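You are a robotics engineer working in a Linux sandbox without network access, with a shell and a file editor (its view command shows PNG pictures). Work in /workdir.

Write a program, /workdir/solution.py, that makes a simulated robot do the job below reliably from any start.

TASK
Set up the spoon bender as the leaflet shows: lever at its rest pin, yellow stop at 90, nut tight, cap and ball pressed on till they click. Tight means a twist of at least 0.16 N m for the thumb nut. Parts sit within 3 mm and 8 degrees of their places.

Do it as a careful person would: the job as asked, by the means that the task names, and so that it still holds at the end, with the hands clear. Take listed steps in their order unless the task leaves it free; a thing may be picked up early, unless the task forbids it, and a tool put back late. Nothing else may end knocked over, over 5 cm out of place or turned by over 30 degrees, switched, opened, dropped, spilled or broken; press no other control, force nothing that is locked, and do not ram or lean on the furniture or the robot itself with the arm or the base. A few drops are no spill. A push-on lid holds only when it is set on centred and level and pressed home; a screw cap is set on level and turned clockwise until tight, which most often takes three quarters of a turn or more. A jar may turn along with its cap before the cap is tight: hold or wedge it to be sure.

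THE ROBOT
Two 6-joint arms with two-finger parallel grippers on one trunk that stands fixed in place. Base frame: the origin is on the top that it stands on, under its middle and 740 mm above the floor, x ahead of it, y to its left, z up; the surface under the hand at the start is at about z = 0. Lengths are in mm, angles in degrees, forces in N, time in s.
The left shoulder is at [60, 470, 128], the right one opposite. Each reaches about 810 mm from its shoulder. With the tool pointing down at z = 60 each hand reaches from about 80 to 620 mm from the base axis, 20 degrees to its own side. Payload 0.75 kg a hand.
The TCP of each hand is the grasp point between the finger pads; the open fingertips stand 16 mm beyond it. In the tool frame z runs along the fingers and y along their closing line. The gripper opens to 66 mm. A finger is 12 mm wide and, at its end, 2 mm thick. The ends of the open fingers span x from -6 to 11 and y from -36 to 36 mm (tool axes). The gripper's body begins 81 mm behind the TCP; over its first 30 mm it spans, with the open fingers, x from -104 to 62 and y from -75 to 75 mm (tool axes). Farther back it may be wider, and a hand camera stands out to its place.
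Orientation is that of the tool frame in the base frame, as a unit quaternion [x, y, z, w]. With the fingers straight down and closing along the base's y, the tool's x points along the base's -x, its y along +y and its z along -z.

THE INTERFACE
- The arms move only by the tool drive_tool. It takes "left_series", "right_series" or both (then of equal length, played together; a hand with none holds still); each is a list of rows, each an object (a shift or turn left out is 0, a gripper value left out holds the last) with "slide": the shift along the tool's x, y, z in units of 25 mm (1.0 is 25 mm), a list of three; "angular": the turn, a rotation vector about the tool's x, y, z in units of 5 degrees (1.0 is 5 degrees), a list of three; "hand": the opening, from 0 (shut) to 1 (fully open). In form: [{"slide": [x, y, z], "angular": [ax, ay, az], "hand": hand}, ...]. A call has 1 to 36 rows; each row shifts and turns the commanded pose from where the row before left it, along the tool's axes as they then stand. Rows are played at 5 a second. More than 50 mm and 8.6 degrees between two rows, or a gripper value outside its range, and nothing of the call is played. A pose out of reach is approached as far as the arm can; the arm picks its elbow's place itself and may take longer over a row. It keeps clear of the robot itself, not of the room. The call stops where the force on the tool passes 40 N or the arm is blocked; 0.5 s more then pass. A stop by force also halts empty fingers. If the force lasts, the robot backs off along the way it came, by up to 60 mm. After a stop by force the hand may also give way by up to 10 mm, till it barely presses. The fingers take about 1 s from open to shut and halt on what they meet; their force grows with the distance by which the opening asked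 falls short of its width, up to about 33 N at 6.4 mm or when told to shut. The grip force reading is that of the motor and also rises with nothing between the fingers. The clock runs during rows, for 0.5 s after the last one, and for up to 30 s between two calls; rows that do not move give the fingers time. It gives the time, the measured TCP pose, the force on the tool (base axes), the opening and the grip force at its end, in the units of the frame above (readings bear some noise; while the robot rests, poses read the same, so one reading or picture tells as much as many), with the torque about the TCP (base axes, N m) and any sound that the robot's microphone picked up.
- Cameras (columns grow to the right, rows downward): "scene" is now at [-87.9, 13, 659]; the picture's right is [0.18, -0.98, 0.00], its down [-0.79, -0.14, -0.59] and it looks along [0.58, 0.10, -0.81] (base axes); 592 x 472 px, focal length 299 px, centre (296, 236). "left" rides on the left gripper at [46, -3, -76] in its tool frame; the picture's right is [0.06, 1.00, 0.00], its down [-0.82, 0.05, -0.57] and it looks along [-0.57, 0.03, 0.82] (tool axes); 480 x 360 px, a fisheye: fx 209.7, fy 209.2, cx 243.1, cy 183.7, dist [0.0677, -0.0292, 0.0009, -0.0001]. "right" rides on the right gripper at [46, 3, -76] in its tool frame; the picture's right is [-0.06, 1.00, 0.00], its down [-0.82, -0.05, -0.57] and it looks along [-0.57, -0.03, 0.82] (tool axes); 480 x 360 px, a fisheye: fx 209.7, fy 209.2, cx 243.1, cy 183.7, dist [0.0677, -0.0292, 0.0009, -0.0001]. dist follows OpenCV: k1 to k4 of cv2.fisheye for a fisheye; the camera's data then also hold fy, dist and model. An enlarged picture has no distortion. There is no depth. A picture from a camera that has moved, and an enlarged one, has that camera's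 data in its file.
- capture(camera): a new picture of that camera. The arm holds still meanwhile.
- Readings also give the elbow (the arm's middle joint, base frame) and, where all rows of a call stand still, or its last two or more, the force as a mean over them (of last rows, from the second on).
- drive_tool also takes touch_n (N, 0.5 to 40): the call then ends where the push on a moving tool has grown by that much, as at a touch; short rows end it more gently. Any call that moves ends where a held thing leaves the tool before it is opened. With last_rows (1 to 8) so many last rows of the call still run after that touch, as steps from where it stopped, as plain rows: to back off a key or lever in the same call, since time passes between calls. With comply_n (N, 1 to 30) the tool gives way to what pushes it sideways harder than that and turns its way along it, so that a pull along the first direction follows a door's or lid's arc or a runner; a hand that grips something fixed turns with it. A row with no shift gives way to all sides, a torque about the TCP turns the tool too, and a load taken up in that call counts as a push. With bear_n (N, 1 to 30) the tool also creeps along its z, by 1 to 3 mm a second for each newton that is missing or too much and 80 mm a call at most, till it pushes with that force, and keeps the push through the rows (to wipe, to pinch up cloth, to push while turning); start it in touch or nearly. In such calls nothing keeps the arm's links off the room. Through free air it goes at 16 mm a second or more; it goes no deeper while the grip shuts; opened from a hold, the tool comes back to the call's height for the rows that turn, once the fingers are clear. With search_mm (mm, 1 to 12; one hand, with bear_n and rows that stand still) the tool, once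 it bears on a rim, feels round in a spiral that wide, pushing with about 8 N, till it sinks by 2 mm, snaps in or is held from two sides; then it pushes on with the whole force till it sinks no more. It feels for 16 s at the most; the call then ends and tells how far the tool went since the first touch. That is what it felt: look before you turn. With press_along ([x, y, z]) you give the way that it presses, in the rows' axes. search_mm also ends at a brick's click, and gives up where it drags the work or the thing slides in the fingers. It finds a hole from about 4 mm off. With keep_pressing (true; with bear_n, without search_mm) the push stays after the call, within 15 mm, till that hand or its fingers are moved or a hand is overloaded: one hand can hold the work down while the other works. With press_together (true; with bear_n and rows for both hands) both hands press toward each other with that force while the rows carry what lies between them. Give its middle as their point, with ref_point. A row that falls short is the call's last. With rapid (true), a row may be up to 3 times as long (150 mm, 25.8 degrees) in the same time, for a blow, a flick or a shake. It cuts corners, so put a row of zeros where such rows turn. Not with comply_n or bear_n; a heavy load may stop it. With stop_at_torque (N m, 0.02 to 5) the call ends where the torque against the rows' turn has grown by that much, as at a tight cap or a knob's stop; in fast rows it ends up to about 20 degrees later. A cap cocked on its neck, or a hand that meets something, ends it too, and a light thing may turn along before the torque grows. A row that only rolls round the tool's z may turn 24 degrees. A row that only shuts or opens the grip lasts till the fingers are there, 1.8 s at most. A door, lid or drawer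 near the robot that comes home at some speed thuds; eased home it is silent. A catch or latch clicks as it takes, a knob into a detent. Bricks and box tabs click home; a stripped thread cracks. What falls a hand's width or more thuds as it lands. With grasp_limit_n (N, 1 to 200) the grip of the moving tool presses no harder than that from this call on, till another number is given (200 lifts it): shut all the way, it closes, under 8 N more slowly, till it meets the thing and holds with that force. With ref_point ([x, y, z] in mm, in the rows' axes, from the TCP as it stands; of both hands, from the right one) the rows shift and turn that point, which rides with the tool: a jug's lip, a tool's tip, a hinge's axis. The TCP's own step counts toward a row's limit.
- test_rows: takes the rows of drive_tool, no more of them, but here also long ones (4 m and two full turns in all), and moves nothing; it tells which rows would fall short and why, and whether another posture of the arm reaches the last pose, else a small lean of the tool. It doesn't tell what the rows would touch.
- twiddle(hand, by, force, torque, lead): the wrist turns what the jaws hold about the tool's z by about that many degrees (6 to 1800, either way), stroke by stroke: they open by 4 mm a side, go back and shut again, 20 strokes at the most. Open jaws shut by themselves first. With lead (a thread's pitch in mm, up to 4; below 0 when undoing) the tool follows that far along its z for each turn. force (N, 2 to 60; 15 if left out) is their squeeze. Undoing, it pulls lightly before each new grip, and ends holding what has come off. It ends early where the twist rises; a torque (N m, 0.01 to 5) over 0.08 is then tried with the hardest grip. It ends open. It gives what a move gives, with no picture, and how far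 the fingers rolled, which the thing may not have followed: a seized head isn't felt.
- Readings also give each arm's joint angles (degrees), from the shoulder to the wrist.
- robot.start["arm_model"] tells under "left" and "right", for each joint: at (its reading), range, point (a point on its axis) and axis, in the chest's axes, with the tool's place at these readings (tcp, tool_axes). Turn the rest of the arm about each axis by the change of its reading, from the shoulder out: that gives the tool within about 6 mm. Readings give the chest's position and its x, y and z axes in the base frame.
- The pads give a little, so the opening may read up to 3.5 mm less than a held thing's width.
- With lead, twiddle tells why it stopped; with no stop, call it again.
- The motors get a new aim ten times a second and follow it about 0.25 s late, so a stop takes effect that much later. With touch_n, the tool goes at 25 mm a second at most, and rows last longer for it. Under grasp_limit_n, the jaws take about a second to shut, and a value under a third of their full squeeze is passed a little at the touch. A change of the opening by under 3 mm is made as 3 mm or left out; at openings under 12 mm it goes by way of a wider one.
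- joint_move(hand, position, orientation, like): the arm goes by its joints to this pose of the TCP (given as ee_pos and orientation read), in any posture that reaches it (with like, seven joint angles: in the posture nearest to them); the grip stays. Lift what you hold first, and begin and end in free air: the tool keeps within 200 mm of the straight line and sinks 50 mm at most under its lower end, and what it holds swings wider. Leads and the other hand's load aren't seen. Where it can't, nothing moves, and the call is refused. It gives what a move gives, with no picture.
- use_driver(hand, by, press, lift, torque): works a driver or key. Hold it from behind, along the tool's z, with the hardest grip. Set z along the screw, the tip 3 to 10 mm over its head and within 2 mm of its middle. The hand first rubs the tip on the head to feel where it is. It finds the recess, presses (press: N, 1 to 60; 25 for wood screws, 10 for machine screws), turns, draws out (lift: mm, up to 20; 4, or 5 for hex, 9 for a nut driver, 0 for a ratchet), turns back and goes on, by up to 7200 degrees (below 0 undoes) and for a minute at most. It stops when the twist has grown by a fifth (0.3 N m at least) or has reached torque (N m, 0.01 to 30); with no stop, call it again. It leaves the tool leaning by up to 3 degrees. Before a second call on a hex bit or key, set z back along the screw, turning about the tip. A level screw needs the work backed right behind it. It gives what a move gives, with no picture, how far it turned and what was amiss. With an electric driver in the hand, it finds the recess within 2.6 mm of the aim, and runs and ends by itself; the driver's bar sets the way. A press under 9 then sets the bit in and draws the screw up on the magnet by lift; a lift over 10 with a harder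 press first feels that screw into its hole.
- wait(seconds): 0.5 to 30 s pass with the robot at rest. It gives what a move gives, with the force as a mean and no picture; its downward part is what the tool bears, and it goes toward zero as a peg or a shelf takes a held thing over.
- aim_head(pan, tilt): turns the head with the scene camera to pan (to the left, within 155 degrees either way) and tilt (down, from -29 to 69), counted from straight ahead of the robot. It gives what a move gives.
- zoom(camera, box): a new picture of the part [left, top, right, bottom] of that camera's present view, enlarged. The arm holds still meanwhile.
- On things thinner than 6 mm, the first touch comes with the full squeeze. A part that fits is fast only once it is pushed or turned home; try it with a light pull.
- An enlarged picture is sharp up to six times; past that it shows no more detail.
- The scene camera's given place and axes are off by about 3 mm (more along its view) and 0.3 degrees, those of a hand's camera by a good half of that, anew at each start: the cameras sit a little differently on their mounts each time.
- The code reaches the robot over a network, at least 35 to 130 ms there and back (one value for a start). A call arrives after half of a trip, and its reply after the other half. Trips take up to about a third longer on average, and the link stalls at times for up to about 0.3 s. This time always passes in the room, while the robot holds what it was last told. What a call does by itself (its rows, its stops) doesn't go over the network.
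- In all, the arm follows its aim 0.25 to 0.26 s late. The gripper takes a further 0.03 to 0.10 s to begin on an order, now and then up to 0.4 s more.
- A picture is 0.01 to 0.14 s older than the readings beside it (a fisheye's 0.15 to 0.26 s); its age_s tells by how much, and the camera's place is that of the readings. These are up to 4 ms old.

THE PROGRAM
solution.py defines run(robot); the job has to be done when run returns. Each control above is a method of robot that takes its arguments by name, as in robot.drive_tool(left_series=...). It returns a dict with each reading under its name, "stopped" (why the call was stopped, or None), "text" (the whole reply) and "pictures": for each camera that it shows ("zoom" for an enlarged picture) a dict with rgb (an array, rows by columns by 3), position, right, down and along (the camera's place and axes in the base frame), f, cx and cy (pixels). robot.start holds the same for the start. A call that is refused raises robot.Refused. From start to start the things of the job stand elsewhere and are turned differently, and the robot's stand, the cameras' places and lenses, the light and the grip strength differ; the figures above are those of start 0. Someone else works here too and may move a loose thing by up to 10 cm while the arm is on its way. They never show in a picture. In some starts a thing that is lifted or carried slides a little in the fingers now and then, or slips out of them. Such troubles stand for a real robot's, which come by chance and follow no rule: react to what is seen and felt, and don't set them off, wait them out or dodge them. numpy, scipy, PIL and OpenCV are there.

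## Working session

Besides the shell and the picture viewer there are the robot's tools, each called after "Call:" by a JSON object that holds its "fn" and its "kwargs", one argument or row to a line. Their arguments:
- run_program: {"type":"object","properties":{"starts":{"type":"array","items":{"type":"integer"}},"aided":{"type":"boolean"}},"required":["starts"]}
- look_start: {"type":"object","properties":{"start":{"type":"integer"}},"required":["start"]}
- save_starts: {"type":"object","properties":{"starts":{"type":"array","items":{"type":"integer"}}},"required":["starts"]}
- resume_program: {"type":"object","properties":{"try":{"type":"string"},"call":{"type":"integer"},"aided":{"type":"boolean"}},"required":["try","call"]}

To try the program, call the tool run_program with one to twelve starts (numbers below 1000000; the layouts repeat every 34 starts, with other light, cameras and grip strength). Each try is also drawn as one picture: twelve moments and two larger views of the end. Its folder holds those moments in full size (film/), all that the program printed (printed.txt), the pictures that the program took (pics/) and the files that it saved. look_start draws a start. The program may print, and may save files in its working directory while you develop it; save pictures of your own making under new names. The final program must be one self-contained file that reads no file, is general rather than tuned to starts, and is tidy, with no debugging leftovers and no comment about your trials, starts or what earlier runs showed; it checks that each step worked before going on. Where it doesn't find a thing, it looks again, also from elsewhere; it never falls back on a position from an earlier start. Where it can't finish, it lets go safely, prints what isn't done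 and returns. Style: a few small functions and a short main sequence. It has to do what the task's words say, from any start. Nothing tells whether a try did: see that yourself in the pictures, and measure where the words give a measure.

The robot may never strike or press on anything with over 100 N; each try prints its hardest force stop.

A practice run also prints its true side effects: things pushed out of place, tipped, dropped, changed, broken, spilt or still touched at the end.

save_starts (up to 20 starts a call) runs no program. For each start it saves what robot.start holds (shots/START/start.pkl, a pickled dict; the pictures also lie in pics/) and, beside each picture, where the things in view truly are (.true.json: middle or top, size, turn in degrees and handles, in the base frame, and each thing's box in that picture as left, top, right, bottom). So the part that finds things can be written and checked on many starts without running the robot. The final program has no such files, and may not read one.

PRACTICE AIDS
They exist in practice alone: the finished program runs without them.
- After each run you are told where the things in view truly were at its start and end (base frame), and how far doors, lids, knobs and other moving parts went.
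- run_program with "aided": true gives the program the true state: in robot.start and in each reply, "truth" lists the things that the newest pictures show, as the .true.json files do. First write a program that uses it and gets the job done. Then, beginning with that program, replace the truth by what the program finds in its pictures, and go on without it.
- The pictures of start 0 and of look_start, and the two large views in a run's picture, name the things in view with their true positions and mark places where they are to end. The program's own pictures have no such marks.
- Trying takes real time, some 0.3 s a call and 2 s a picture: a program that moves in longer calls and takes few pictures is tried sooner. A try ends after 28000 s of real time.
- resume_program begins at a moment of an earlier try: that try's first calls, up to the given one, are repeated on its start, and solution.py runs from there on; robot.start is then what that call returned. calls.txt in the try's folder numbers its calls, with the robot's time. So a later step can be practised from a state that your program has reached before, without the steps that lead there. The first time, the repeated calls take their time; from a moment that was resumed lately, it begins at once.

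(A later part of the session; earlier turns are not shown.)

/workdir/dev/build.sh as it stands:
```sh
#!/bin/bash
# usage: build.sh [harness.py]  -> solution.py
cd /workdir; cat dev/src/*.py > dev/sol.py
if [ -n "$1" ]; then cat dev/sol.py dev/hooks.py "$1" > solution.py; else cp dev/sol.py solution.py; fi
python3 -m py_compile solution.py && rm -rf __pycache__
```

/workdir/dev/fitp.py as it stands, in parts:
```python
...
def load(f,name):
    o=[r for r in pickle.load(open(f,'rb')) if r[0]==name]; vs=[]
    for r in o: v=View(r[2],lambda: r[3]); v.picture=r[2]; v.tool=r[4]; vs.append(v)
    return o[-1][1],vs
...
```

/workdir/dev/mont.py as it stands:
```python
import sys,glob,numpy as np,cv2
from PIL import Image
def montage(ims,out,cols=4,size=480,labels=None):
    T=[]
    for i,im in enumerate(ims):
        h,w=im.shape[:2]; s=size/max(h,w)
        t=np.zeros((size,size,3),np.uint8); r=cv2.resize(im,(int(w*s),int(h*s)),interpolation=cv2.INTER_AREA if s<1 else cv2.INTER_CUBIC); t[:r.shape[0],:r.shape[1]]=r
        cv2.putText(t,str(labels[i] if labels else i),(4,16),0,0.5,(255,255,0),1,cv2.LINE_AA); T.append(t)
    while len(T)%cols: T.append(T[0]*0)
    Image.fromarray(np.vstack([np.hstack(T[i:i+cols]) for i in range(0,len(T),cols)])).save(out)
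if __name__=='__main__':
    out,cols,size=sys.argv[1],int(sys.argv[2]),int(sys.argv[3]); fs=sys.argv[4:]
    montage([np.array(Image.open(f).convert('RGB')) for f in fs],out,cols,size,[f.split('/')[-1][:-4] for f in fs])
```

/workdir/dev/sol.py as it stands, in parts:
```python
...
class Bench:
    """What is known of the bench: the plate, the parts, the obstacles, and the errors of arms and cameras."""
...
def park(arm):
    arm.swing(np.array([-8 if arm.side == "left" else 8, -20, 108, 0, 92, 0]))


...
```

```bash
cd /workdir; cat dev/src/h_hands.py dev/p7.py dev/truthw.py dev/hooks.py; ls runs/013_start10 runs/013_start10/pics; cat runs/013_start10/log.txt
```

```text
# ---------------------------------------------------------------- taking and putting

def come_down(arm, tool):
    """Goes from anywhere above the bench to hover over a tool pose."""
    postures = route(arm, tool)
    if postures is None:
        raise Trouble("a pose is out of reach")
    arm.swing(*postures[:3])


def go_up(arm):
    """Rises straight out of the work, then draws the arm in."""
    tool = arm.tool
    postures = route(arm, tool)
    arm.slide(HOVER * UP if postures else 25 * UP, pace=15)
    if postures:
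        arm.swing(postures[1], postures[0])


def lower(arm, tool, point, beyond=0.0):
    """Lowers a point of the tool straight onto its place; tells how far above it that point got stuck."""
    goal = carry(tool, point)
    while True:
        left = carry(arm.tool, point) - goal
        step = min(left[2] + beyond, 9)
        arm.slide(-step * UP - np.clip(left, -1, 1) * [0.6, 0.6, 0])
        still = carry(arm.tool, point)[2] - goal[2]
        if step < 9 or left[2] - still < 3:
            return still


def held_pose(arm, name, guess):
    """The pose of the gripped part in the tool's frame, as the hand's camera shows it."""
    part = PARTS[name]
    if arm.width < 6:
        raise Trouble(f"the {name} is not in the hand")
    if name == "bending lever":
        views = [arm.look(), arm.look(carry(arm.tool @ guess, [20, 0, 15]), 50)]
    else:
        views = [arm.look(carry(arm.tool @ guess, [0, 0, part.height / 2]), 0.45 * part.height + 22)]
    for view in views:
        view.pose = arm.mount
    fits = [refine(views, part.shape, guess, [2] * 3 + [3, 3, 3 if name == "bending lever" else 0.1], reaches)
            for reaches in (FINE, COARSE[2:], COARSE)]
    fit = max(fits, key=lambda fit: fit.support)
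    if fit.support < 0.35:
        raise Trouble(f"the {name} is not where it should be in the hand")
    return fit.pose


def take(bench, name, plan):
    """Picks a part up; gives its pose in the tool's frame."""
    arm, before = plan.arm, bench.poses[name]
    arm.jaws(66)
    come_down(arm, before @ plan.hold)
    look_closely(bench, arm, name)
    if norm(step_between(before, bench.poses[name]) / [6, 6, 6, 12, 12, 12]) > 1:
        raise Trouble(f"the {name} has moved")
    tool = bench.poses[name] @ plan.hold
    arm.jaws(plan.width + SPARE)
    arm.approach(shift(z=12) @ tool)
    if lower(arm, tool, [0, 0, 0]) > 3:
        raise Trouble(f"the fingers met something beside the {name}")
    held = inv(arm.tool) @ bench.poses.pop(name)
    arm.jaws(0)
    if abs(arm.width + 1.5 - plan.width) > 4:
        raise Trouble(f"the grip missed the {name}")
    go_up(arm)
    return held_pose(arm, name, shift(y=-(held @ plan.hold)[1, 3]) @ held)


def aim_for(arm, name, held, goal):
    """The tool pose that puts the held part at a goal, turned as little as its roundness allows."""
    if name != "bending lever":
        now = inv(goal) @ arm.tool @ held
        goal = goal @ turn("z", heading([now[0, 0] + now[1, 1], now[1, 0] - now[0, 1]]))
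    return goal @ inv(held)


def let_go(bench, arm, name, pose):
    arm.jaws(arm.width + SPARE + 2)
    bench.poses[name] = pose
    go_up(arm)


def set_down(bench, name, plan, held):
    arm = plan.arm
    come_down(arm, plan.goal @ inv(held))
    held = held_pose(arm, name, held)
    tool = aim_for(arm, name, held, plan.goal)
    arm.approach(shift(z=6) @ tool)
    lower(arm, tool, [0, 0, 0], beyond=2.5)
    let_go(bench, arm, name, plan.goal)


def line_up(bench, arm, name, held, goal):
    """Measures part and seat from one place; gives the part's pose in the hand and the tool's pose at the seat."""
    held = held_pose(arm, name, held)
    views = [arm.look(), arm.look(goal[:3, 3], 70)]
    seen = refine(views, plate_shape, bench.plate, [1, 1, 1, 0.3, 0.3, 0.3], FINE).pose
    seat = seen @ inv(bench.plate) @ bench.seat(name)
    if PARTS[name].on != "plate":
        lever = seen @ inv(bench.plate) @ bench.poses["bending lever"]
        seat = refine(views, Lever(), lever, [0.3, 0.3, 0.3, 0.1, 0.1, 0.5], FINE).pose @ PARTS[name].seat
    return held, aim_for(arm, name, held, seat)


def insert(bench, name, plan, held):
    arm, depth = plan.arm, PARTS[name].depth
    come_down(arm, shift(z=depth - 25) @ plan.goal @ inv(held))
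    for attempt in range(5):
        held, tool = line_up(bench, arm, name, held, plan.goal)
        foot = held[:3, 3]
        arm.approach(shift(z=depth + 2.5) @ tool, foot)
        NOTE("entry", carry(arm.tool, foot) - carry(tool, foot), step_between(arm.tool, tool)[3:])
        stuck = lower(arm, tool, foot, beyond=3)
        NOTE("stuck", stuck, carry(arm.tool, foot) - carry(tool, foot), arm.reply["left_ft_force"], arm.width, arm.reply.get("sound"))
        if stuck < depth - 3 or name == "thumb nut":
            return stuck
        arm.slide(35 * UP)
    raise Trouble(f"the {name} does not go in")


exec(open('/workdir/dev/truthw.py').read()) if False else None
NOTE=LOG
def truths(robot,cam='scene'):
    r=robot.capture(camera=cam); return r['truth']['things'] if isinstance(r['truth'],dict) else r['truth']
def look_closely(bench,arm,name):
    part=PARTS[name]; g=bench.poses[name]; lever=name=='bending lever'
    v=arm.look(carry(g,[60 if lever else 0,0,part.height/2]),90 if lever else part.height*.5+25)
    sp=[4,4,4,.2,.2,3 if lever else .1] if upright(g) else [4,4,4,8,1,.1]
    f=max((refine([v],part.shape,g,sp,r) for r in (FINE,COARSE[2:],COARSE)),key=lambda f:f.support)
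    LOG('close',name,'%.2f'%f.support,step_between(g,f.pose)); bench.poses[name]=f.pose
_hp=held_pose
def held_pose(arm,name,guess):
    h=_hp(arm,name,guess); LOG('  held',h[:3,3],step_between(guess,h),arm.width); return h
def run(robot):
    b=Bench(robot); calibrate(b); LOG(b.errors[:12],b.errors[12:24],b.errors[24:])
    for t in truths(robot):
        if t['name']=='leaflet': b.solids.append(leaflet_solid(t))
        if t['name']=='ball handle':
            v=b.look(np.array(t['centre']),60)
            AXIS['ball handle']=max(range(0,360,15),key=lambda y: refine([v],PARTS['ball handle'].shape,shift(*t['centre'])@turn('z',y)@turn('y',80.5)@shift(z=-25),[3,3,3,3,1,.1],FINE).support)
        if t['name'] in PARTS: b.poses[t['name']]=truth_pose(t)
    b.solids.append((shift(y=585),Box((-900,0,0),(900,200,900))))
    for name in PARTS:
        LOG('==',name)
        while not (plan:=plan_fitting(b,name)):
            plan=plan_moving(b,name); LOG('move',plan.arm.side,plan.width,lean(-plan.hold[:3,2]),plan.goal[:3,3])
            set_down(b,name,plan,take(b,name,plan))
            if plan.arm.side=='right': park(plan.arm)
        LOG('fit',plan.width,lean(-plan.hold[:3,2])); L=plan.arm
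        stuck=insert(b,name,plan,take(b,name,plan))
        if name=='thumb nut':
            for k in range(3):
                r=robot.twiddle(hand='left',by=1800,force=20,torque=0.25,lead=1.5); L.read(r); LOG(r['text'][:300].split('time_s')[0],r['text'].split('head pan')[-1],L.tool[:3,3]-b.plate[:3,3])
                if r['stopped']: break
            L.aim=L.q-SAG
        if name in PRESSED:
            for k in range(6):
                L.slide(-4*UP); LOG('press',L.tool[:3,3]-b.seat(name)[:3,3],L.reply['left_ft_force'],L.reply['text'].split('head pan')[-1][20:])
            L.slide(24*UP)
        let_go(b,L,name,b.seat(name))
        LOG([(t['name'],carry(inv(b.plate),t['centre']).round(1),t['yaw'],t['tilt']) for t in truths(robot,'left') if t['name']==name])
    park(L); b.look(); b.look(b.plate[:3,3],130)
def truth_pose(t):
    name=t['name']; c=t['centre']
    if name=='bending lever': return shift(*c)@turn('z',t['yaw'])@shift(-71.5,0,-22)
    h=PARTS[name].height
    if t['tilt']<20: return shift(*c)@shift(z=-h/2)
    return shift(*c)@turn('z',AXIS.get(name,t['yaw']))@turn('y',t['tilt'])@shift(z=-h/2)
AXIS={}
def leaflet_solid(t):
    return (shift(*t['centre'][:2])@turn('z',t['yaw']+90)@shift(-96)@turn('y',28.3),Box((0,-210,0),(150,210,301)))

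import pickle, time
np.set_printoptions(suppress=True, linewidth=200, precision=2)
_log = open('log.txt', 'w')
def LOG(*a):
    print(*a, file=_log); _log.flush()
def truth_of(reply, name):
    return [t for t in (reply['truth']['things'] if isinstance(reply['truth'], dict) else reply['truth']) if t['name'] == name]
_vi = View.__init__
def _vinit(self, picture, pose):
    _vi(self, picture, pose); self.picture = picture
View.__init__ = _vinit
runs/013_start10:
calls.txt
film
film.png
log.txt
pics
printed.txt
solution.py

runs/013_start10/pics:
000_left.json
000_left.png
000_right.json
000_right.png
000_scene.json
000_scene.png
004_scene.json
004_scene.png
005_zoom.json
005_zoom.png
007_zoom.json
007_zoom.png
011_zoom.json
011_zoom.png
013_zoom.json
013_zoom.png
016_zoom.json
016_zoom.png
018_zoom.json
018_zoom.png
021_zoom.json
021_zoom.png
025_zoom.json
025_zoom.png
029_zoom.json
029_zoom.png
031_zoom.json
031_zoom.png
034_zoom.json
034_zoom.png
037_scene.json
037_scene.png
038_zoom.json
038_zoom.png
042_zoom.json
042_zoom.png
[ 0.33 -0.36  0.06 -2.07 -2.62 -0.2  -0.11 -0.75  2.66  0.09  0.05 -0.05] [-0.04  0.14  0.78 -0.52 -3.22 -5.21  1.31  1.83  2.6   0.18 -0.08 -0.08] [ 3.4  -1.61  4.02 -0.03 -0.13 -0.49  0.7   3.32  0.68]
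== spacer ring
fit 34 0.0
close spacer ring 0.10 [-2.64  1.   -0.35  0.01 -0.    0.  ]
```

```bash
cd /workdir; cat runs/013_start10/printed.txt | head -40; cat runs/013_start10/calls.txt | tail -22 | cut -c1-200; cat runs/013_start10/pics/042_zoom.json; python3 dev/mont.py view/m.png 2 480 runs/013_start10/pics/042_zoom.png runs/013_start10/pics/034_zoom.png
```

```text
Traceback (most recent call last):
  File "solution.py", line 909, in run
    stuck=insert(b,name,plan,take(b,name,plan))
                             ~~~~^^^^^^^^^^^^^
  File "solution.py", line 799, in take
    raise Trouble(f"the fingers met something beside the {name}")
<run_path>.Trouble: the fingers met something beside the spacer ring
22 32.0 s drive_tool
23 36.8 s drive_tool
24 36.9 s zoom
25 39.1 s drive_tool
26 39.2 s zoom
27 42.6 s drive_tool
28 42.7 s zoom
29 47.7 s drive_tool
30 47.8 s capture
31 47.9 s zoom
32 63.0 s drive_tool
33 67.7 s drive_tool
34 67.7 s zoom
35 69.0 s drive_tool
36 70.2 s drive_tool
37 71.2 s drive_tool
38 72.2 s drive_tool
39 73.2 s drive_tool
40 74.1 s drive_tool
41 75.1 s drive_tool
42 76.1 s drive_tool
43 77.1 s drive_tool
{"position": [152.8, 144.8, 154.7], "right": [-0.8871, 0.4613, 0.0161], "down": [0.3739, 0.6977, 0.6111], "along": [0.2707, 0.548, -0.7914], "f": 1105.3, "cx": 210.8, "cy": 643.1, "age_s": 0.187}
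```

View /workdir/view/m.png

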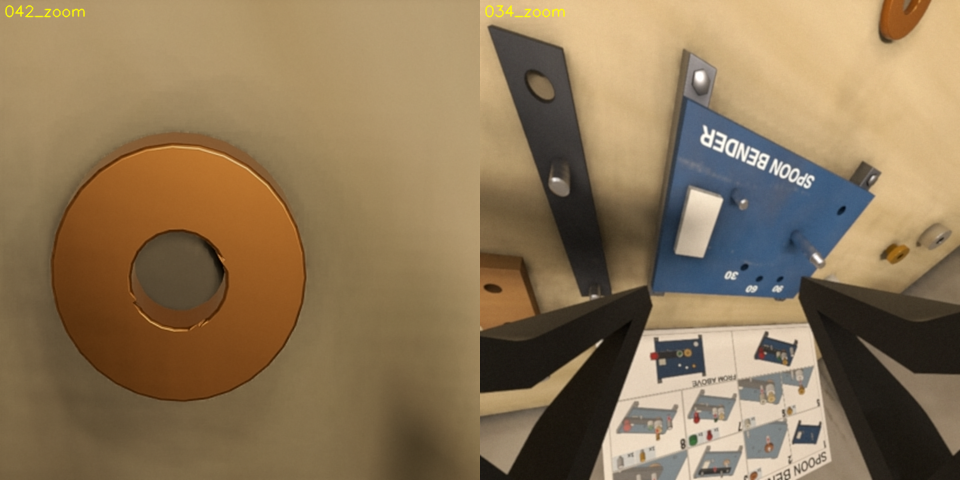

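```bash
cd /workdir; cat dev/fitp2.py | head -30; python3 - <<'E'
import json
t=json.load(open('shots/10/pics/000_scene.true.json'))
th=t['things'] if isinstance(t,dict) else t
for x in th: print({k:v for k,v in x.items() if k in('name','centre','size','yaw','tilt','top')})
E
ls shots/10 shots/10/pics; python3 dev/mont.py view/m.png 2 592 runs/013_start10/pics/037_scene.png runs/013_start10/pics/005_zoom.png
```

```text
import glob,json
from fitp import *
from PIL import Image
def pic(f):
    d=json.load(open(f[:-4]+'.json')); d=d.get('camera',d) if isinstance(d.get('camera',None),dict) else d; d['rgb']=np.array(Image.open(f).convert('RGB')); return d
def view(f):
    p=pic(f); v=View(p,lambda: camera_pose(p)); v.picture=p; return v
if __name__=='__main__':
  groups=[];groups2=[]
  for run in ('runs/009_start1','runs/009_start4'):
    fs=sorted(glob.glob(run+'/pics/*zoom.png'))[-12:]
    rec=[r for r in pickle.load(open(run+'/log.pkl','rb')) if r[0]=='post']
    for k in range(4):
        w,po,re=[view(f) for f in fs[3*k:3*k+3]]
        guess=w.pose@inv(rec[k][3])@rec[k][1]
        f=refine([w,po,re],plate_shape,guess,[3]*3+[1]*3,(12,8,4,3,2,2)); print(f.support,step_between(guess,f.pose))
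        groups.append((f.pose,[po])); groups2.append((f.pose,[re]))
  def post(p):
    t=Turned([(p[2],20,p[3]),(p[4],p[5],p[5]+.01)])
    def s(eye):
        a,b,c=t(eye-[p[0],p[1],0]); k=abs(a[:,2]-20)>.1; return a[k]+[p[0],p[1],0],b[k],c[k]
    return s
  ims=[]
  p,sd,dp,out,sup=fit_params(post,[0,0,6,42,4.2,55],groups,[.05]*3+[.01]*3,pw=[3,3,.3,4,.5,4],camsd=(.05,.01),reaches=(30,25,20,14,10,7,5,4,3,2))
  print(p,sd,sup); ims+=[overlay(v,post(p),P,v.picture) for v,P in out]
  def rest(p):
    t=Turned([(p[2],0,p[3])])
    def s(eye):
        a,b,c=t(eye-[p[0],p[1],0]); return a+[p[0],p[1],0],b,c
    return s
{'name': 'spacer ring', 'centre': [169.0, 178.0, 4.0], 'size': [34.0, 34.0, 8.0], 'yaw': -3.0, 'tilt': 0}
{'name': 'bending lever', 'centre': [362.0, -25.0, 22.0], 'size': [177.0, 30.0, 44.0], 'yaw': 8.0, 'tilt': 0}
{'name': 'forming die', 'centre': [279.0, 489.0, 12.0], 'size': [36.0, 36.0, 24.0], 'yaw': 52.0, 'tilt': 0}
{'name': 'roller', 'centre': [398.0, 344.0, 12.0], 'size': [26.0, 26.0, 24.0], 'yaw': 20.0, 'tilt': 0}
{'name': 'tall stop', 'centre': [532.0, -75.0, 29.0], 'size': [24.0, 24.0, 58.0], 'yaw': 111.0, 'tilt': 0}
{'name': 'angle stop', 'centre': [486.0, -48.0, 21.0], 'size': [16.0, 16.0, 42.0], 'yaw': 109.0, 'tilt': 0}
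{'name': 'thumb nut', 'centre': [320.0, 426.0, 12.0], 'size': [32.0, 32.0, 24.0], 'yaw': 67.0, 'tilt': 0}
{'name': 'push cap', 'centre': [110.0, 27.0, 8.0], 'size': [18.0, 18.0, 16.0], 'yaw': -8.0, 'tilt': 0}
{'name': 'ball handle', 'centre': [223.0, -124.0, 15.0], 'size': [33.0, 33.0, 50.0], 'yaw': 160.0, 'tilt': 80}
{'name': 'leaflet', 'centre': [624.0, -490.0, 133.0], 'size': [420.0, 193.0, 265.0], 'yaw': -90.0, 'tilt': 0}
{'name': 'long tube', 'centre': [380.0, -290.0, 10.0], 'size': [224.0, 20.0, 20.0], 'yaw': 0.0, 'tilt': 0}
{'name': 'clamp bar', 'centre': [370.0, -690.0, 6.0], 'size': [25.0, 128.0, 12.0], 'yaw': -90.0, 'tilt': 0}
{'name': 'long tube', 'centre': [400.0, -230.0, 10.0], 'size': [224.0, 20.0, 20.0], 'yaw': 0.0, 'tilt': 0}
{'name': 'locating stop', 'centre': [442.0, -757.0, 29.0], 'size': [25.0, 25.0, 50.0], 'yaw': -90.0, 'tilt': 0}
{'name': 'locating stop', 'centre': [498.0, -757.0, 29.0], 'size': [25.0, 25.0, 50.0], 'yaw': -90.0, 'tilt': 0}
{'name': 'short tube', 'centre': [360.0, -170.0, 10.0], 'size': [83.0, 20.0, 20.0], 'yaw': 0.0, 'tilt': 0}
shots/10:
pics
start.pkl

shots/10/pics:
000_left.json
000_left.png
000_left.true.json
000_right.json
000_right.png
000_right.true.json
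000_scene.json
000_scene.png
000_scene.true.json
```

View /workdir/view/m.png

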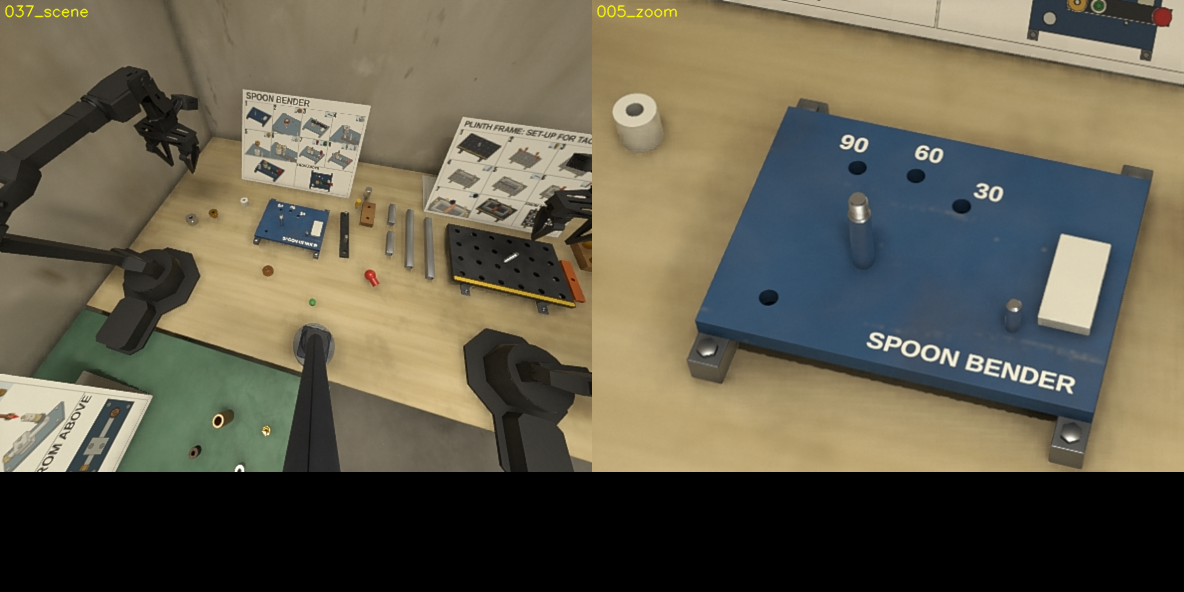

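```bash
cd /workdir; python3 - <<'E'
import json,glob,numpy as np,collections
P=collections.defaultdict(list)
for n in range(20):
    seen={}
    for f in glob.glob(f'shots/{n}/pics/*.true.json'):
        t=json.load(open(f)); th=t['things'] if isinstance(t,dict) else t
        for x in th: seen[(x['name'],tuple(x.get('centre',x.get('top'))))]=x
    for (k,c),x in seen.items(): P[k].append(c)
for k,v in P.items():
    v=np.array(v); print(k,len(v),v.min(0),v.max(0))
E
```

```text
spacer ring 20 [76. 11.  4.] [445. 429.   4.]
bending lever 20 [ 216. -123.   22.] [407.  52.  22.]
forming die 20 [108.  93.  12.] [464. 489.  12.]
roller 20 [ 85. -60.  12.] [476. 410.  12.]
tall stop 20 [ 320. -188.   12.] [643.  26.  33.]
angle stop 20 [ 273. -183.    8.] [521.  55.  25.]
thumb nut 20 [202. 176.  12.] [474. 494.  12.]
push cap 20 [ 100. -187.    8.] [364.  27.   8.]
ball handle 20 [ 141. -170.   15.] [605. 194.  15.]
short tube 31 [ 310. -220.   10.] [ 480. -170.   10.]
short stop rack 9 [ 298. -146.   10.] [ 458. -111.   10.]
long tube 38 [ 330. -340.   10.] [ 400. -230.   10.]
leaflet 22 [ 510. -540.  133.] [624. 330. 133.]
clamp bar 11 [ 320. -740.    6.] [ 370. -640.    6.]
locating stop 18 [ 392. -807.   29.] [ 498. -707.   29.]
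square stop rack 2 [ 420. -735.   12.] [ 470. -735.   12.]
```

```bash
cd /workdir; cat > dev/p8.py <<'E'
def run(robot):
    b=Bench(robot)
    for arm in b.arms.values(): park(arm)
    robot.aim_head(pan=15, tilt=55)
    r=robot.capture(camera='scene'); pickle.dump(r['truth'],open('truth.pkl','wb'))
    for j in range(2):
        for i in range(3):
            robot.zoom(camera='scene',box=[74+148*i,132+118*j,74+148*(i+1),132+118*(j+1)])
E
dev/build.sh dev/p8.py
```

```text
(no output)
```

Call:
{"fn": "run_program", "kwargs": {
  "starts": [0,1,2,3,4,5,6,7,8,9,10,11],
  "aided": true
}}

```text
start 0: the program ran to its end; ended at 8 s after 10 calls; force stops 0; side effects: none; picture: runs/014_start0/film.png
truly, at the start (base frame, mm): spacer ring middle [209.0, 100.0, 4.0], turned -155.0 degrees; bending lever middle [407.0, -8.0, 22.0], turned 2.0 degrees; forming die middle [191.0, 265.0, 12.0], turned 99.0 degrees; roller middle [458.0, 303.0, 12.0], turned 169.0 degrees; tall stop middle [592.0, -162.0, 29.0], turned 179.0 degrees; angle stop middle [428.0, -110.0, 25.0], turned -92.0 degrees; thumb nut middle [384.0, 300.0, 12.0], turned 30.0 degrees; push cap middle [194.0, 10.0, 8.0], turned -72.0 degrees; ball handle middle [449.0, 191.0, 15.0], turned 43.0 degrees; short tube middle [360.0, -170.0, 10.0], turned 0.0 degrees; short stop rack middle [453.0, -111.0, 10.0], turned -92.0 degrees; long tube middle [400.0, -230.0, 10.0], turned 0.0 degrees; short tube middle [480.0, -170.0, 10.0], turned 0.0 degrees; long tube middle [380.0, -290.0, 10.0], turned 0.0 degrees; leaflet middle [609.0, 150.0, 133.0], turned -90.0 degrees
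truly, at the end (base frame, mm): spacer ring middle [209.0, 100.0, 4.0], turned -155.0 degrees; bending lever middle [407.0, -8.0, 22.0], turned 2.0 degrees; forming die middle [191.0, 265.0, 12.0], turned 99.0 degrees; roller middle [458.0, 303.0, 12.0], turned 169.0 degrees; tall stop middle [592.0, -162.0, 29.0], turned 179.0 degrees; angle stop middle [428.0, -110.0, 25.0], turned -92.0 degrees; thumb nut middle [384.0, 300.0, 12.0], turned 30.0 degrees; push cap middle [194.0, 10.0, 8.0], turned -72.0 degrees; ball handle middle [449.0, 191.0, 15.0], turned 43.0 degrees; long tube middle [380.0, -290.0, 10.0], turned 0.0 degrees; long tube middle [400.0, -230.0, 10.0], turned 0.0 degrees; leaflet middle [624.0, -490.0, 133.0], turned -90.0 degrees; short tube middle [360.0, -170.0, 10.0], turned 0.0 degrees; clamp bar middle [370.0, -690.0, 6.0], turned -90.0 degrees; short tube middle [480.0, -170.0, 10.0], turned 0.0 degrees; locating stop middle [442.0, -757.0, 29.0], turned -90.0 degrees

start 1: the program ran to its end; ended at 5 s after 10 calls; force stops 0; side effects: none; picture: runs/014_start1/film.png
truly, at the start (base frame, mm): spacer ring middle [182.0, 179.0, 4.0], turned 57.0 degrees; bending lever middle [344.0, 2.0, 22.0], turned 5.0 degrees; forming die middle [389.0, 391.0, 12.0], turned -175.0 degrees; roller middle [239.0, 410.0, 12.0], turned 82.0 degrees; tall stop middle [577.0, -72.0, 33.0], turned -97.0 degrees; angle stop middle [338.0, -98.0, 21.0], turned 88.0 degrees; thumb nut middle [245.0, 494.0, 12.0], turned 178.0 degrees; push cap middle [145.0, -58.0, 8.0], turned 172.0 degrees; ball handle middle [179.0, 81.0, 15.0], turned 116.0 degrees; leaflet middle [624.0, -490.0, 133.0], turned -90.0 degrees; long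 tube middle [380.0, -290.0, 10.0], turned 0.0 degrees; clamp bar middle [370.0, -690.0, 6.0], turned -90.0 degrees; long tube middle [400.0, -230.0, 10.0], turned 0.0 degrees; locating stop middle [442.0, -757.0, 29.0], turned -90.0 degrees; locating stop middle [498.0, -757.0, 29.0], turned -90.0 degrees; short tube middle [360.0, -170.0, 10.0], turned 0.0 degrees
truly, at the end (base frame, mm): spacer ring middle [182.0, 179.0, 4.0], turned 57.0 degrees; bending lever middle [344.0, 2.0, 22.0], turned 5.0 degrees; forming die middle [389.0, 391.0, 12.0], turned -175.0 degrees; roller middle [239.0, 410.0, 12.0], turned 82.0 degrees; tall stop middle [577.0, -72.0, 33.0], turned -97.0 degrees; angle stop middle [338.0, -98.0, 21.0], turned 88.0 degrees; thumb nut middle [245.0, 494.0, 12.0], turned 178.0 degrees; push cap middle [145.0, -58.0, 8.0], turned 172.0 degrees; ball handle middle [179.0, 81.0, 15.0], turned 116.0 degrees; long tube middle [380.0, -290.0, 10.0], turned 0.0 degrees; long tube middle [400.0, -230.0, 10.0], turned 0.0 degrees; leaflet middle [624.0, -490.0, 133.0], turned -90.0 degrees; short tube middle [360.0, -170.0, 10.0], turned 0.0 degrees; clamp bar middle [370.0, -690.0, 6.0], turned -90.0 degrees; short tube middle [480.0, -170.0, 10.0], turned 0.0 degrees; leaflet middle [609.0, 208.0, 133.0], turned -88.0 degrees

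start 2: the program ran to its end; ended at 5 s after 10 calls; force stops 0; side effects: none; picture: runs/014_start2/film.png
truly, at the start (base frame, mm): spacer ring middle [206.0, 421.0, 4.0], turned -53.0 degrees; bending lever middle [263.0, -54.0, 22.0], turned 0.0 degrees; forming die middle [108.0, 138.0, 12.0], turned -32.0 degrees; roller middle [420.0, 172.0, 12.0], turned 147.0 degrees; tall stop middle [418.0, -50.0, 29.0], turned 2.0 degrees; angle stop middle [277.0, -161.0, 21.0], turned -47.0 degrees; thumb nut middle [219.0, 266.0, 12.0], turned 36.0 degrees; push cap middle [120.0, -46.0, 8.0], turned 88.0 degrees; ball handle middle [176.0, 16.0, 15.0], turned 179.0 degrees; leaflet middle [574.0, -540.0, 133.0], turned -90.0 degrees; long tube middle [330.0, -340.0, 10.0], turned 0.0 degrees; long tube middle [350.0, -280.0, 10.0], turned 0.0 degrees; short tube middle [430.0, -220.0, 10.0], turned 0.0 degrees; short tube middle [310.0, -220.0, 10.0], turned 0.0 degrees; clamp bar middle [320.0, -740.0, 6.0], turned -90.0 degrees; locating stop middle [392.0, -807.0, 29.0], turned -90.0 degrees
truly, at the end (base frame, mm): spacer ring middle [206.0, 421.0, 4.0], turned -53.0 degrees; bending lever middle [263.0, -54.0, 22.0], turned 0.0 degrees; forming die middle [108.0, 138.0, 12.0], turned -32.0 degrees; roller middle [420.0, 172.0, 12.0], turned 147.0 degrees; tall stop middle [418.0, -50.0, 29.0], turned 2.0 degrees; angle stop middle [277.0, -161.0, 21.0], turned -47.0 degrees; thumb nut middle [219.0, 266.0, 12.0], turned 36.0 degrees; push cap middle [120.0, -46.0, 8.0], turned 88.0 degrees; ball handle middle [176.0, 16.0, 15.0], turned 179.0 degrees; long tube middle [330.0, -340.0, 10.0], turned 0.0 degrees; long tube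 middle [350.0, -280.0, 10.0], turned 0.0 degrees; short tube middle [310.0, -220.0, 10.0], turned 0.0 degrees; leaflet middle [574.0, -540.0, 133.0], turned -90.0 degrees; short tube middle [430.0, -220.0, 10.0], turned 0.0 degrees; clamp bar middle [320.0, -740.0, 6.0], turned -90.0 degrees; short stop rack middle [410.0, -140.0, 10.0], turned -90.0 degrees

start 3: the program ran to its end; ended at 6 s after 10 calls; force stops 0; side effects: none; picture: runs/014_start3/film.png
truly, at the start (base frame, mm): spacer ring middle [445.0, 306.0, 4.0], turned -50.0 degrees; bending lever middle [364.0, 2.0, 22.0], turned -1.0 degrees; forming die middle [216.0, 433.0, 12.0], turned 117.0 degrees; roller middle [447.0, 116.0, 12.0], turned -93.0 degrees; tall stop middle [559.0, -155.0, 29.0], turned 151.0 degrees; angle stop middle [454.0, -49.0, 21.0], turned 27.0 degrees; thumb nut middle [246.0, 333.0, 12.0], turned -44.0 degrees; push cap middle [364.0, -74.0, 8.0], turned 104.0 degrees; ball handle middle [251.0, -85.0, 15.0], turned 136.0 degrees; leaflet middle [624.0, -490.0, 133.0], turned -90.0 degrees; long tube middle [380.0, -290.0, 10.0], turned 0.0 degrees; clamp bar middle [370.0, -690.0, 6.0], turned -90.0 degrees; long tube middle [400.0, -230.0, 10.0], turned 0.0 degrees; locating stop middle [442.0, -757.0, 29.0], turned -90.0 degrees; locating stop middle [498.0, -757.0, 29.0], turned -90.0 degrees; short tube middle [360.0, -170.0, 10.0], turned 0.0 degrees
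truly, at the end (base frame, mm): spacer ring middle [445.0, 306.0, 4.0], turned -50.0 degrees; bending lever middle [364.0, 2.0, 22.0], turned -1.0 degrees; forming die middle [216.0, 433.0, 12.0], turned 117.0 degrees; roller middle [447.0, 116.0, 12.0], turned -93.0 degrees; tall stop middle [559.0, -155.0, 29.0], turned 151.0 degrees; angle stop middle [454.0, -49.0, 21.0], turned 27.0 degrees; thumb nut middle [246.0, 333.0, 12.0], turned -44.0 degrees; push cap middle [364.0, -74.0, 8.0], turned 104.0 degrees; ball handle middle [251.0, -85.0, 15.0], turned 136.0 degrees; long tube middle [380.0, -290.0, 10.0], turned 0.0 degrees; long tube middle [400.0, -230.0, 10.0], turned 0.0 degrees; leaflet middle [624.0, -490.0, 133.0], turned -90.0 degrees; clamp bar middle [370.0, -690.0, 6.0], turned -90.0 degrees; short tube middle [360.0, -170.0, 10.0], turned 0.0 degrees; short tube middle [480.0, -170.0, 10.0], turned 0.0 degrees; locating stop middle [442.0, -757.0, 29.0], turned -90.0 degrees

start 4: the program ran to its end; ended at 5 s after 10 calls; force stops 0; side effects: none; picture: runs/014_start4/film.png
truly, at the start (base frame, mm): spacer ring middle [275.0, 429.0, 4.0], turned 99.0 degrees; bending lever middle [283.0, 52.0, 22.0], turned -11.0 degrees; forming die middle [207.0, 194.0, 12.0], turned 159.0 degrees; roller middle [353.0, 389.0, 12.0], turned 21.0 degrees; tall stop middle [539.0, -31.0, 29.0], turned -87.0 degrees; angle stop middle [521.0, 55.0, 21.0], turned -59.0 degrees; thumb nut middle [474.0, 351.0, 12.0], turned -135.0 degrees; push cap middle [181.0, -19.0, 8.0], turned 44.0 degrees; ball handle middle [370.0, -60.0, 15.0], turned -116.0 degrees; leaflet middle [624.0, -440.0, 133.0], turned -90.0 degrees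; clamp bar middle [370.0, -640.0, 6.0], turned -90.0 degrees; leaflet middle [616.0, 330.0, 133.0], turned -92.0 degrees; locating stop middle [442.0, -707.0, 29.0], turned -90.0 degrees; long tube middle [380.0, -240.0, 10.0], turned 0.0 degrees; square stop rack middle [470.0, -735.0, 12.0], turned -90.0 degrees; locating stop middle [442.0, -763.0, 29.0], turned -90.0 degrees
truly, at the end (base frame, mm): spacer ring middle [275.0, 429.0, 4.0], turned 99.0 degrees; bending lever middle [283.0, 52.0, 22.0], turned -11.0 degrees; forming die middle [207.0, 194.0, 12.0], turned 159.0 degrees; roller middle [353.0, 389.0, 12.0], turned 21.0 degrees; tall stop middle [539.0, -31.0, 29.0], turned -87.0 degrees; angle stop middle [521.0, 55.0, 21.0], turned -59.0 degrees; thumb nut middle [474.0, 351.0, 12.0], turned -135.0 degrees; push cap middle [181.0, -19.0, 8.0], turned 44.0 degrees; ball handle middle [370.0, -60.0, 15.0], turned -116.0 degrees; long tube middle [380.0, -240.0, 10.0], turned 0.0 degrees; clamp bar middle [370.0, -640.0, 6.0], turned -90.0 degrees; leaflet middle [624.0, -440.0, 133.0], turned -90.0 degrees; leaflet middle [616.0, 330.0, 133.0], turned -92.0 degrees; long tube middle [400.0, -180.0, 10.0], turned 0.0 degrees; locating stop middle [442.0, -707.0, 29.0], turned -90.0 degrees; short tube middle [360.0, -120.0, 10.0], turned 0.0 degrees

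start 5: the program ran to its end; ended at 9 s after 10 calls; force stops 0; side effects: none; picture: runs/014_start5/film.png
truly, at the start (base frame, mm): spacer ring middle [261.0, 275.0, 4.0], turned -107.0 degrees; bending lever middle [254.0, -47.0, 22.0], turned -3.0 degrees; forming die middle [392.0, 93.0, 12.0], turned -125.0 degrees; roller middle [118.0, 104.0, 12.0], turned -69.0 degrees; tall stop middle [320.0, -142.0, 33.0], turned -119.0 degrees; angle stop middle [399.0, -154.0, 21.0], turned 5.0 degrees; thumb nut middle [328.0, 314.0, 12.0], turned -44.0 degrees; push cap middle [176.0, -126.0, 8.0], turned -130.0 degrees; ball handle middle [605.0, -170.0, 15.0], turned -6.0 degrees; short stop rack middle [298.0, -130.0, 10.0], turned -119.0 degrees; short tube middle [310.0, -220.0, 10.0], turned 0.0 degrees; leaflet middle [545.0, 125.0, 133.0], turned -87.0 degrees; short tube middle [430.0, -220.0, 10.0], turned 0.0 degrees; long tube middle [350.0, -280.0, 10.0], turned 0.0 degrees; long tube middle [330.0, -340.0, 10.0], turned 0.0 degrees
truly, at the end (base frame, mm): spacer ring middle [261.0, 275.0, 4.0], turned -107.0 degrees; bending lever middle [254.0, -47.0, 22.0], turned -3.0 degrees; forming die middle [392.0, 93.0, 12.0], turned -125.0 degrees; roller middle [118.0, 104.0, 12.0], turned -69.0 degrees; tall stop middle [320.0, -142.0, 33.0], turned -119.0 degrees; angle stop middle [399.0, -154.0, 21.0], turned 5.0 degrees; thumb nut middle [328.0, 314.0, 12.0], turned -44.0 degrees; push cap middle [176.0, -126.0, 8.0], turned -130.0 degrees; ball handle middle [605.0, -170.0, 15.0], turned -6.0 degrees; long tube middle [330.0, -340.0, 10.0], turned 0.0 degrees; long tube middle [350.0, -280.0, 10.0], turned 0.0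 degrees; leaflet middle [574.0, -540.0, 133.0], turned -90.0 degrees; short tube middle [310.0, -220.0, 10.0], turned 0.0 degrees; short tube middle [430.0, -220.0, 10.0], turned 0.0 degrees; clamp bar middle [320.0, -740.0, 6.0], turned -90.0 degrees; short stop rack middle [298.0, -130.0, 10.0], turned -119.0 degrees

start 6: the program ran to its end; ended at 8 s after 10 calls; force stops 0; side effects: none; picture: runs/014_start6/film.png
truly, at the start (base frame, mm): spacer ring middle [76.0, 336.0, 4.0], turned -59.0 degrees; bending lever middle [321.0, -54.0, 22.0], turned 4.0 degrees; forming die middle [396.0, 129.0, 12.0], turned -86.0 degrees; roller middle [207.0, 327.0, 12.0], turned 84.0 degrees; tall stop middle [482.0, -135.0, 33.0], turned -78.0 degrees; angle stop middle [346.0, -108.0, 21.0], turned -143.0 degrees; thumb nut middle [329.0, 267.0, 12.0], turned 1.0 degrees; push cap middle [100.0, 25.0, 8.0], turned 17.0 degrees; ball handle middle [411.0, 46.0, 15.0], turned -100.0 degrees; short tube middle [310.0, -220.0, 10.0], turned 0.0 degrees; short stop rack middle [457.0, -140.0, 10.0], turned -78.0 degrees; short tube middle [430.0, -220.0, 10.0], turned 0.0 degrees; leaflet middle [571.0, 119.0, 133.0], turned -89.0 degrees; long tube middle [350.0, -280.0, 10.0], turned 0.0 degrees; long tube middle [330.0, -340.0, 10.0], turned 0.0 degrees
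truly, at the end (base frame, mm): spacer ring middle [76.0, 336.0, 4.0], turned -59.0 degrees; bending lever middle [321.0, -54.0, 22.0], turned 4.0 degrees; forming die middle [396.0, 129.0, 12.0], turned -86.0 degrees; roller middle [207.0, 327.0, 12.0], turned 84.0 degrees; tall stop middle [482.0, -135.0, 33.0], turned -78.0 degrees; angle stop middle [346.0, -108.0, 21.0], turned -143.0 degrees; thumb nut middle [329.0, 267.0, 12.0], turned 1.0 degrees; push cap middle [100.0, 25.0, 8.0], turned 17.0 degrees; ball handle middle [411.0, 46.0, 15.0], turned -100.0 degrees; long tube middle [330.0, -340.0, 10.0], turned 0.0 degrees; long tube middle [350.0, -280.0, 10.0], turned 0.0 degrees; short tube middle [310.0, -220.0, 10.0], turned 0.0 degrees; leaflet middle [574.0, -540.0, 133.0], turned -90.0 degrees; short tube middle [430.0, -220.0, 10.0], turned 0.0 degrees; clamp bar middle [320.0, -740.0, 6.0], turned -90.0 degrees; short stop rack middle [457.0, -140.0, 10.0], turned -78.0 degrees

start 7: the program ran to its end; ended at 6 s after 10 calls; force stops 0; side effects: none; picture: runs/014_start7/film.png
truly, at the start (base frame, mm): spacer ring middle [229.0, 217.0, 4.0], turned -98.0 degrees; bending lever middle [308.0, -52.0, 22.0], turned -7.0 degrees; forming die middle [315.0, 390.0, 12.0], turned 111.0 degrees; roller middle [476.0, 46.0, 12.0], turned -10.0 degrees; tall stop middle [597.0, -120.0, 29.0], turned 164.0 degrees; angle stop middle [476.0, -42.0, 21.0], turned -112.0 degrees; thumb nut middle [469.0, 176.0, 12.0], turned -105.0 degrees; push cap middle [228.0, -166.0, 8.0], turned -95.0 degrees; ball handle middle [234.0, 111.0, 15.0], turned -176.0 degrees; long tube middle [380.0, -340.0, 10.0], turned 0.0 degrees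; leaflet middle [624.0, -540.0, 133.0], turned -90.0 degrees; long tube middle [400.0, -280.0, 10.0], turned 0.0 degrees; short tube middle [360.0, -220.0, 10.0], turned 0.0 degrees; short tube middle [480.0, -220.0, 10.0], turned 0.0 degrees; clamp bar middle [370.0, -740.0, 6.0], turned -90.0 degrees; locating stop middle [442.0, -807.0, 29.0], turned -90.0 degrees
truly, at the end (base frame, mm): spacer ring middle [229.0, 217.0, 4.0], turned -98.0 degrees; bending lever middle [308.0, -52.0, 22.0], turned -7.0 degrees; forming die middle [315.0, 390.0, 12.0], turned 111.0 degrees; roller middle [476.0, 46.0, 12.0], turned -10.0 degrees; tall stop middle [597.0, -120.0, 29.0], turned 164.0 degrees; angle stop middle [476.0, -42.0, 21.0], turned -112.0 degrees; thumb nut middle [469.0, 176.0, 12.0], turned -105.0 degrees; push cap middle [228.0, -166.0, 8.0], turned -95.0 degrees; ball handle middle [234.0, 111.0, 15.0], turned -176.0 degrees; long tube middle [380.0, -340.0, 10.0], turned 0.0 degrees; long tube middle [400.0, -280.0, 10.0], turned 0.0 degrees; short tube middle [360.0, -220.0, 10.0], turned 0.0 degrees; leaflet middle [624.0, -540.0, 133.0], turned -90.0 degrees; short tube middle [480.0, -220.0, 10.0], turned 0.0 degrees; clamp bar middle [370.0, -740.0, 6.0], turned -90.0 degrees; short stop rack middle [460.0, -140.0, 10.0], turned -90.0 degrees

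start 8: the program ran to its end; ended at 5 s after 10 calls; force stops 0; side effects: none; picture: runs/014_start8/film.png
truly, at the start (base frame, mm): spacer ring middle [141.0, 341.0, 4.0], turned 127.0 degrees; bending lever middle [258.0, -63.0, 22.0], turned -23.0 degrees; forming die middle [333.0, 441.0, 12.0], turned -52.0 degrees; roller middle [85.0, 168.0, 12.0], turned -121.0 degrees; tall stop middle [507.0, -77.0, 29.0], turned -133.0 degrees; angle stop middle [379.0, -46.0, 8.0], turned -160.0 degrees; thumb nut middle [314.0, 341.0, 12.0], turned 132.0 degrees; push cap middle [210.0, -187.0, 8.0], turned -170.0 degrees; ball handle middle [330.0, -169.0, 15.0], turned -94.0 degrees; leaflet middle [574.0, -540.0, 133.0], turned -90.0 degrees; long tube middle [330.0, -340.0, 10.0], turned 0.0 degrees; long tube middle [350.0, -280.0, 10.0], turned 0.0 degrees; short tube middle [430.0, -220.0, 10.0], turned 0.0 degrees; short tube middle [310.0, -220.0, 10.0], turned 0.0 degrees; clamp bar middle [320.0, -740.0, 6.0], turned -90.0 degrees; leaflet middle [510.0, 212.0, 133.0], turned -79.0 degrees
truly, at the end (base frame, mm): spacer ring middle [141.0, 341.0, 4.0], turned 127.0 degrees; bending lever middle [258.0, -63.0, 22.0], turned -23.0 degrees; forming die middle [333.0, 441.0, 12.0], turned -52.0 degrees; roller middle [85.0, 168.0, 12.0], turned -121.0 degrees; tall stop middle [507.0, -77.0, 29.0], turned -133.0 degrees; angle stop middle [379.0, -46.0, 8.0], turned -160.0 degrees; thumb nut middle [314.0, 341.0, 12.0], turned 132.0 degrees; push cap middle [210.0, -187.0, 8.0], turned -170.0 degrees; ball handle middle [330.0, -169.0, 15.0], turned -94.0 degrees; long tube middle [330.0, -340.0, 10.0], turned 0.0 degrees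; long tube middle [350.0, -280.0, 10.0], turned 0.0 degrees; leaflet middle [574.0, -540.0, 133.0], turned -90.0 degrees; short tube middle [310.0, -220.0, 10.0], turned 0.0 degrees; leaflet middle [510.0, 212.0, 133.0], turned -79.0 degrees; short tube middle [430.0, -220.0, 10.0], turned 0.0 degrees; clamp bar middle [320.0, -740.0, 6.0], turned -90.0 degrees

start 9: the program ran to its end; ended at 8 s after 10 calls; force stops 0; side effects: none; picture: runs/014_start9/film.png
truly, at the start (base frame, mm): spacer ring middle [212.0, 308.0, 4.0], turned -16.0 degrees; bending lever middle [330.0, -72.0, 22.0], turned -5.0 degrees; forming die middle [353.0, 340.0, 12.0], turned 25.0 degrees; roller middle [287.0, 258.0, 12.0], turned -83.0 degrees; tall stop middle [520.0, -116.0, 29.0], turned 162.0 degrees; angle stop middle [344.0, -150.0, 25.0], turned -81.0 degrees; thumb nut middle [271.0, 333.0, 12.0], turned -5.0 degrees; push cap middle [146.0, -10.0, 8.0], turned 75.0 degrees; ball handle middle [154.0, -166.0, 15.0], turned -140.0 degrees; short stop rack middle [369.0, -146.0, 10.0], turned -81.0 degrees; short tube middle [310.0, -220.0, 10.0], turned 0.0 degrees; leaflet middle [554.0, 131.0, 133.0], turned -90.0 degrees; short tube middle [430.0, -220.0, 10.0], turned 0.0 degrees; long tube middle [350.0, -280.0, 10.0], turned 0.0 degrees; long tube middle [330.0, -340.0, 10.0], turned 0.0 degrees
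truly, at the end (base frame, mm): spacer ring middle [212.0, 308.0, 4.0], turned -16.0 degrees; bending lever middle [330.0, -72.0, 22.0], turned -5.0 degrees; forming die middle [353.0, 340.0, 12.0], turned 25.0 degrees; roller middle [287.0, 258.0, 12.0], turned -83.0 degrees; tall stop middle [520.0, -116.0, 29.0], turned 162.0 degrees; angle stop middle [344.0, -150.0, 25.0], turned -81.0 degrees; thumb nut middle [271.0, 333.0, 12.0], turned -5.0 degrees; push cap middle [146.0, -10.0, 8.0], turned 75.0 degrees; ball handle middle [154.0, -166.0, 15.0], turned -140.0 degrees; long tube middle [330.0, -340.0, 10.0], turned 0.0 degrees; long tube middle [350.0, -280.0, 10.0], turned 0.0 degrees; leaflet middle [574.0, -540.0, 133.0], turned -90.0 degrees; short tube middle [310.0, -220.0, 10.0], turned 0.0 degrees; short tube middle [430.0, -220.0, 10.0], turned 0.0 degrees; short stop rack middle [369.0, -146.0, 10.0], turned -81.0 degrees; clamp bar middle [320.0, -740.0, 6.0], turned -90.0 degrees

start 10: the program ran to its end; ended at 5 s after 10 calls; force stops 0; side effects: none; picture: runs/014_start10/film.png
truly, at the start (base frame, mm): spacer ring middle [169.0, 178.0, 4.0], turned -3.0 degrees; bending lever middle [362.0, -25.0, 22.0], turned 8.0 degrees; forming die middle [279.0, 489.0, 12.0], turned 52.0 degrees; roller middle [398.0, 344.0, 12.0], turned 20.0 degrees; tall stop middle [532.0, -75.0, 29.0], turned 111.0 degrees; angle stop middle [486.0, -48.0, 21.0], turned 109.0 degrees; thumb nut middle [320.0, 426.0, 12.0], turned 67.0 degrees; push cap middle [110.0, 27.0, 8.0], turned -8.0 degrees; ball handle middle [223.0, -124.0, 15.0], turned 160.0 degrees; leaflet middle [624.0, -490.0, 133.0], turned -90.0 degrees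; long tube middle [380.0, -290.0, 10.0], turned 0.0 degrees; clamp bar middle [370.0, -690.0, 6.0], turned -90.0 degrees; long tube middle [400.0, -230.0, 10.0], turned 0.0 degrees; locating stop middle [442.0, -757.0, 29.0], turned -90.0 degrees; locating stop middle [498.0, -757.0, 29.0], turned -90.0 degrees; short tube middle [360.0, -170.0, 10.0], turned 0.0 degrees
truly, at the end (base frame, mm): spacer ring middle [169.0, 178.0, 4.0], turned -3.0 degrees; bending lever middle [362.0, -25.0, 22.0], turned 8.0 degrees; forming die middle [279.0, 489.0, 12.0], turned 52.0 degrees; roller middle [398.0, 344.0, 12.0], turned 20.0 degrees; tall stop middle [532.0, -75.0, 29.0], turned 111.0 degrees; angle stop middle [486.0, -48.0, 21.0], turned 109.0 degrees; thumb nut middle [320.0, 426.0, 12.0], turned 67.0 degrees; push cap middle [110.0, 27.0, 8.0], turned -8.0 degrees; ball handle middle [223.0, -124.0, 15.0], turned 160.0 degrees; long tube middle [380.0, -290.0, 10.0], turned 0.0 degrees; long tube middle [400.0, -230.0, 10.0], turned 0.0 degrees; leaflet middle [624.0, -490.0, 133.0], turned -90.0 degrees; clamp bar middle [370.0, -690.0, 6.0], turned -90.0 degrees; short tube middle [360.0, -170.0, 10.0], turned 0.0 degrees; short tube middle [480.0, -170.0, 10.0], turned 0.0 degrees; locating stop middle [442.0, -757.0, 29.0], turned -90.0 degrees

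start 11: the program ran to its end; ended at 8 s after 10 calls; force stops 0; side effects: none; picture: runs/014_start11/film.png
truly, at the start (base frame, mm): spacer ring middle [248.0, 285.0, 4.0], turned -93.0 degrees; bending lever middle [355.0, -44.0, 22.0], turned -2.0 degrees; forming die middle [401.0, 337.0, 12.0], turned -166.0 degrees; roller middle [170.0, 301.0, 12.0], turned -116.0 degrees; tall stop middle [400.0, -150.0, 33.0], turned -106.0 degrees; angle stop middle [352.0, -137.0, 25.0], turned -106.0 degrees; thumb nut middle [371.0, 245.0, 12.0], turned 165.0 degrees; push cap middle [232.0, -172.0, 8.0], turned 5.0 degrees; ball handle middle [167.0, -34.0, 15.0], turned 2.0 degrees; short stop rack middle [376.0, -144.0, 10.0], turned -106.0 degrees; short tube middle [310.0, -220.0, 10.0], turned 0.0 degrees; leaflet middle [559.0, 100.0, 133.0], turned -90.0 degrees; short tube middle [430.0, -220.0, 10.0], turned 0.0 degrees; long tube middle [350.0, -280.0, 10.0], turned 0.0 degrees; long tube middle [330.0, -340.0, 10.0], turned 0.0 degrees
truly, at the end (base frame, mm): spacer ring middle [248.0, 285.0, 4.0], turned -93.0 degrees; bending lever middle [355.0, -44.0, 22.0], turned -2.0 degrees; forming die middle [401.0, 337.0, 12.0], turned -166.0 degrees; roller middle [170.0, 301.0, 12.0], turned -116.0 degrees; tall stop middle [400.0, -150.0, 33.0], turned -106.0 degrees; angle stop middle [352.0, -137.0, 25.0], turned -106.0 degrees; thumb nut middle [371.0, 245.0, 12.0], turned 165.0 degrees; push cap middle [232.0, -172.0, 8.0], turned 5.0 degrees; ball handle middle [167.0, -34.0, 15.0], turned 2.0 degrees; long tube middle [330.0, -340.0, 10.0], turned 0.0 degrees; long tube middle [350.0, -280.0, 10.0], turned 0.0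 degrees; short tube middle [310.0, -220.0, 10.0], turned 0.0 degrees; leaflet middle [574.0, -540.0, 133.0], turned -90.0 degrees; short tube middle [430.0, -220.0, 10.0], turned 0.0 degrees; short stop rack middle [376.0, -144.0, 10.0], turned -106.0 degrees; clamp bar middle [320.0, -740.0, 6.0], turned -90.0 degrees
```

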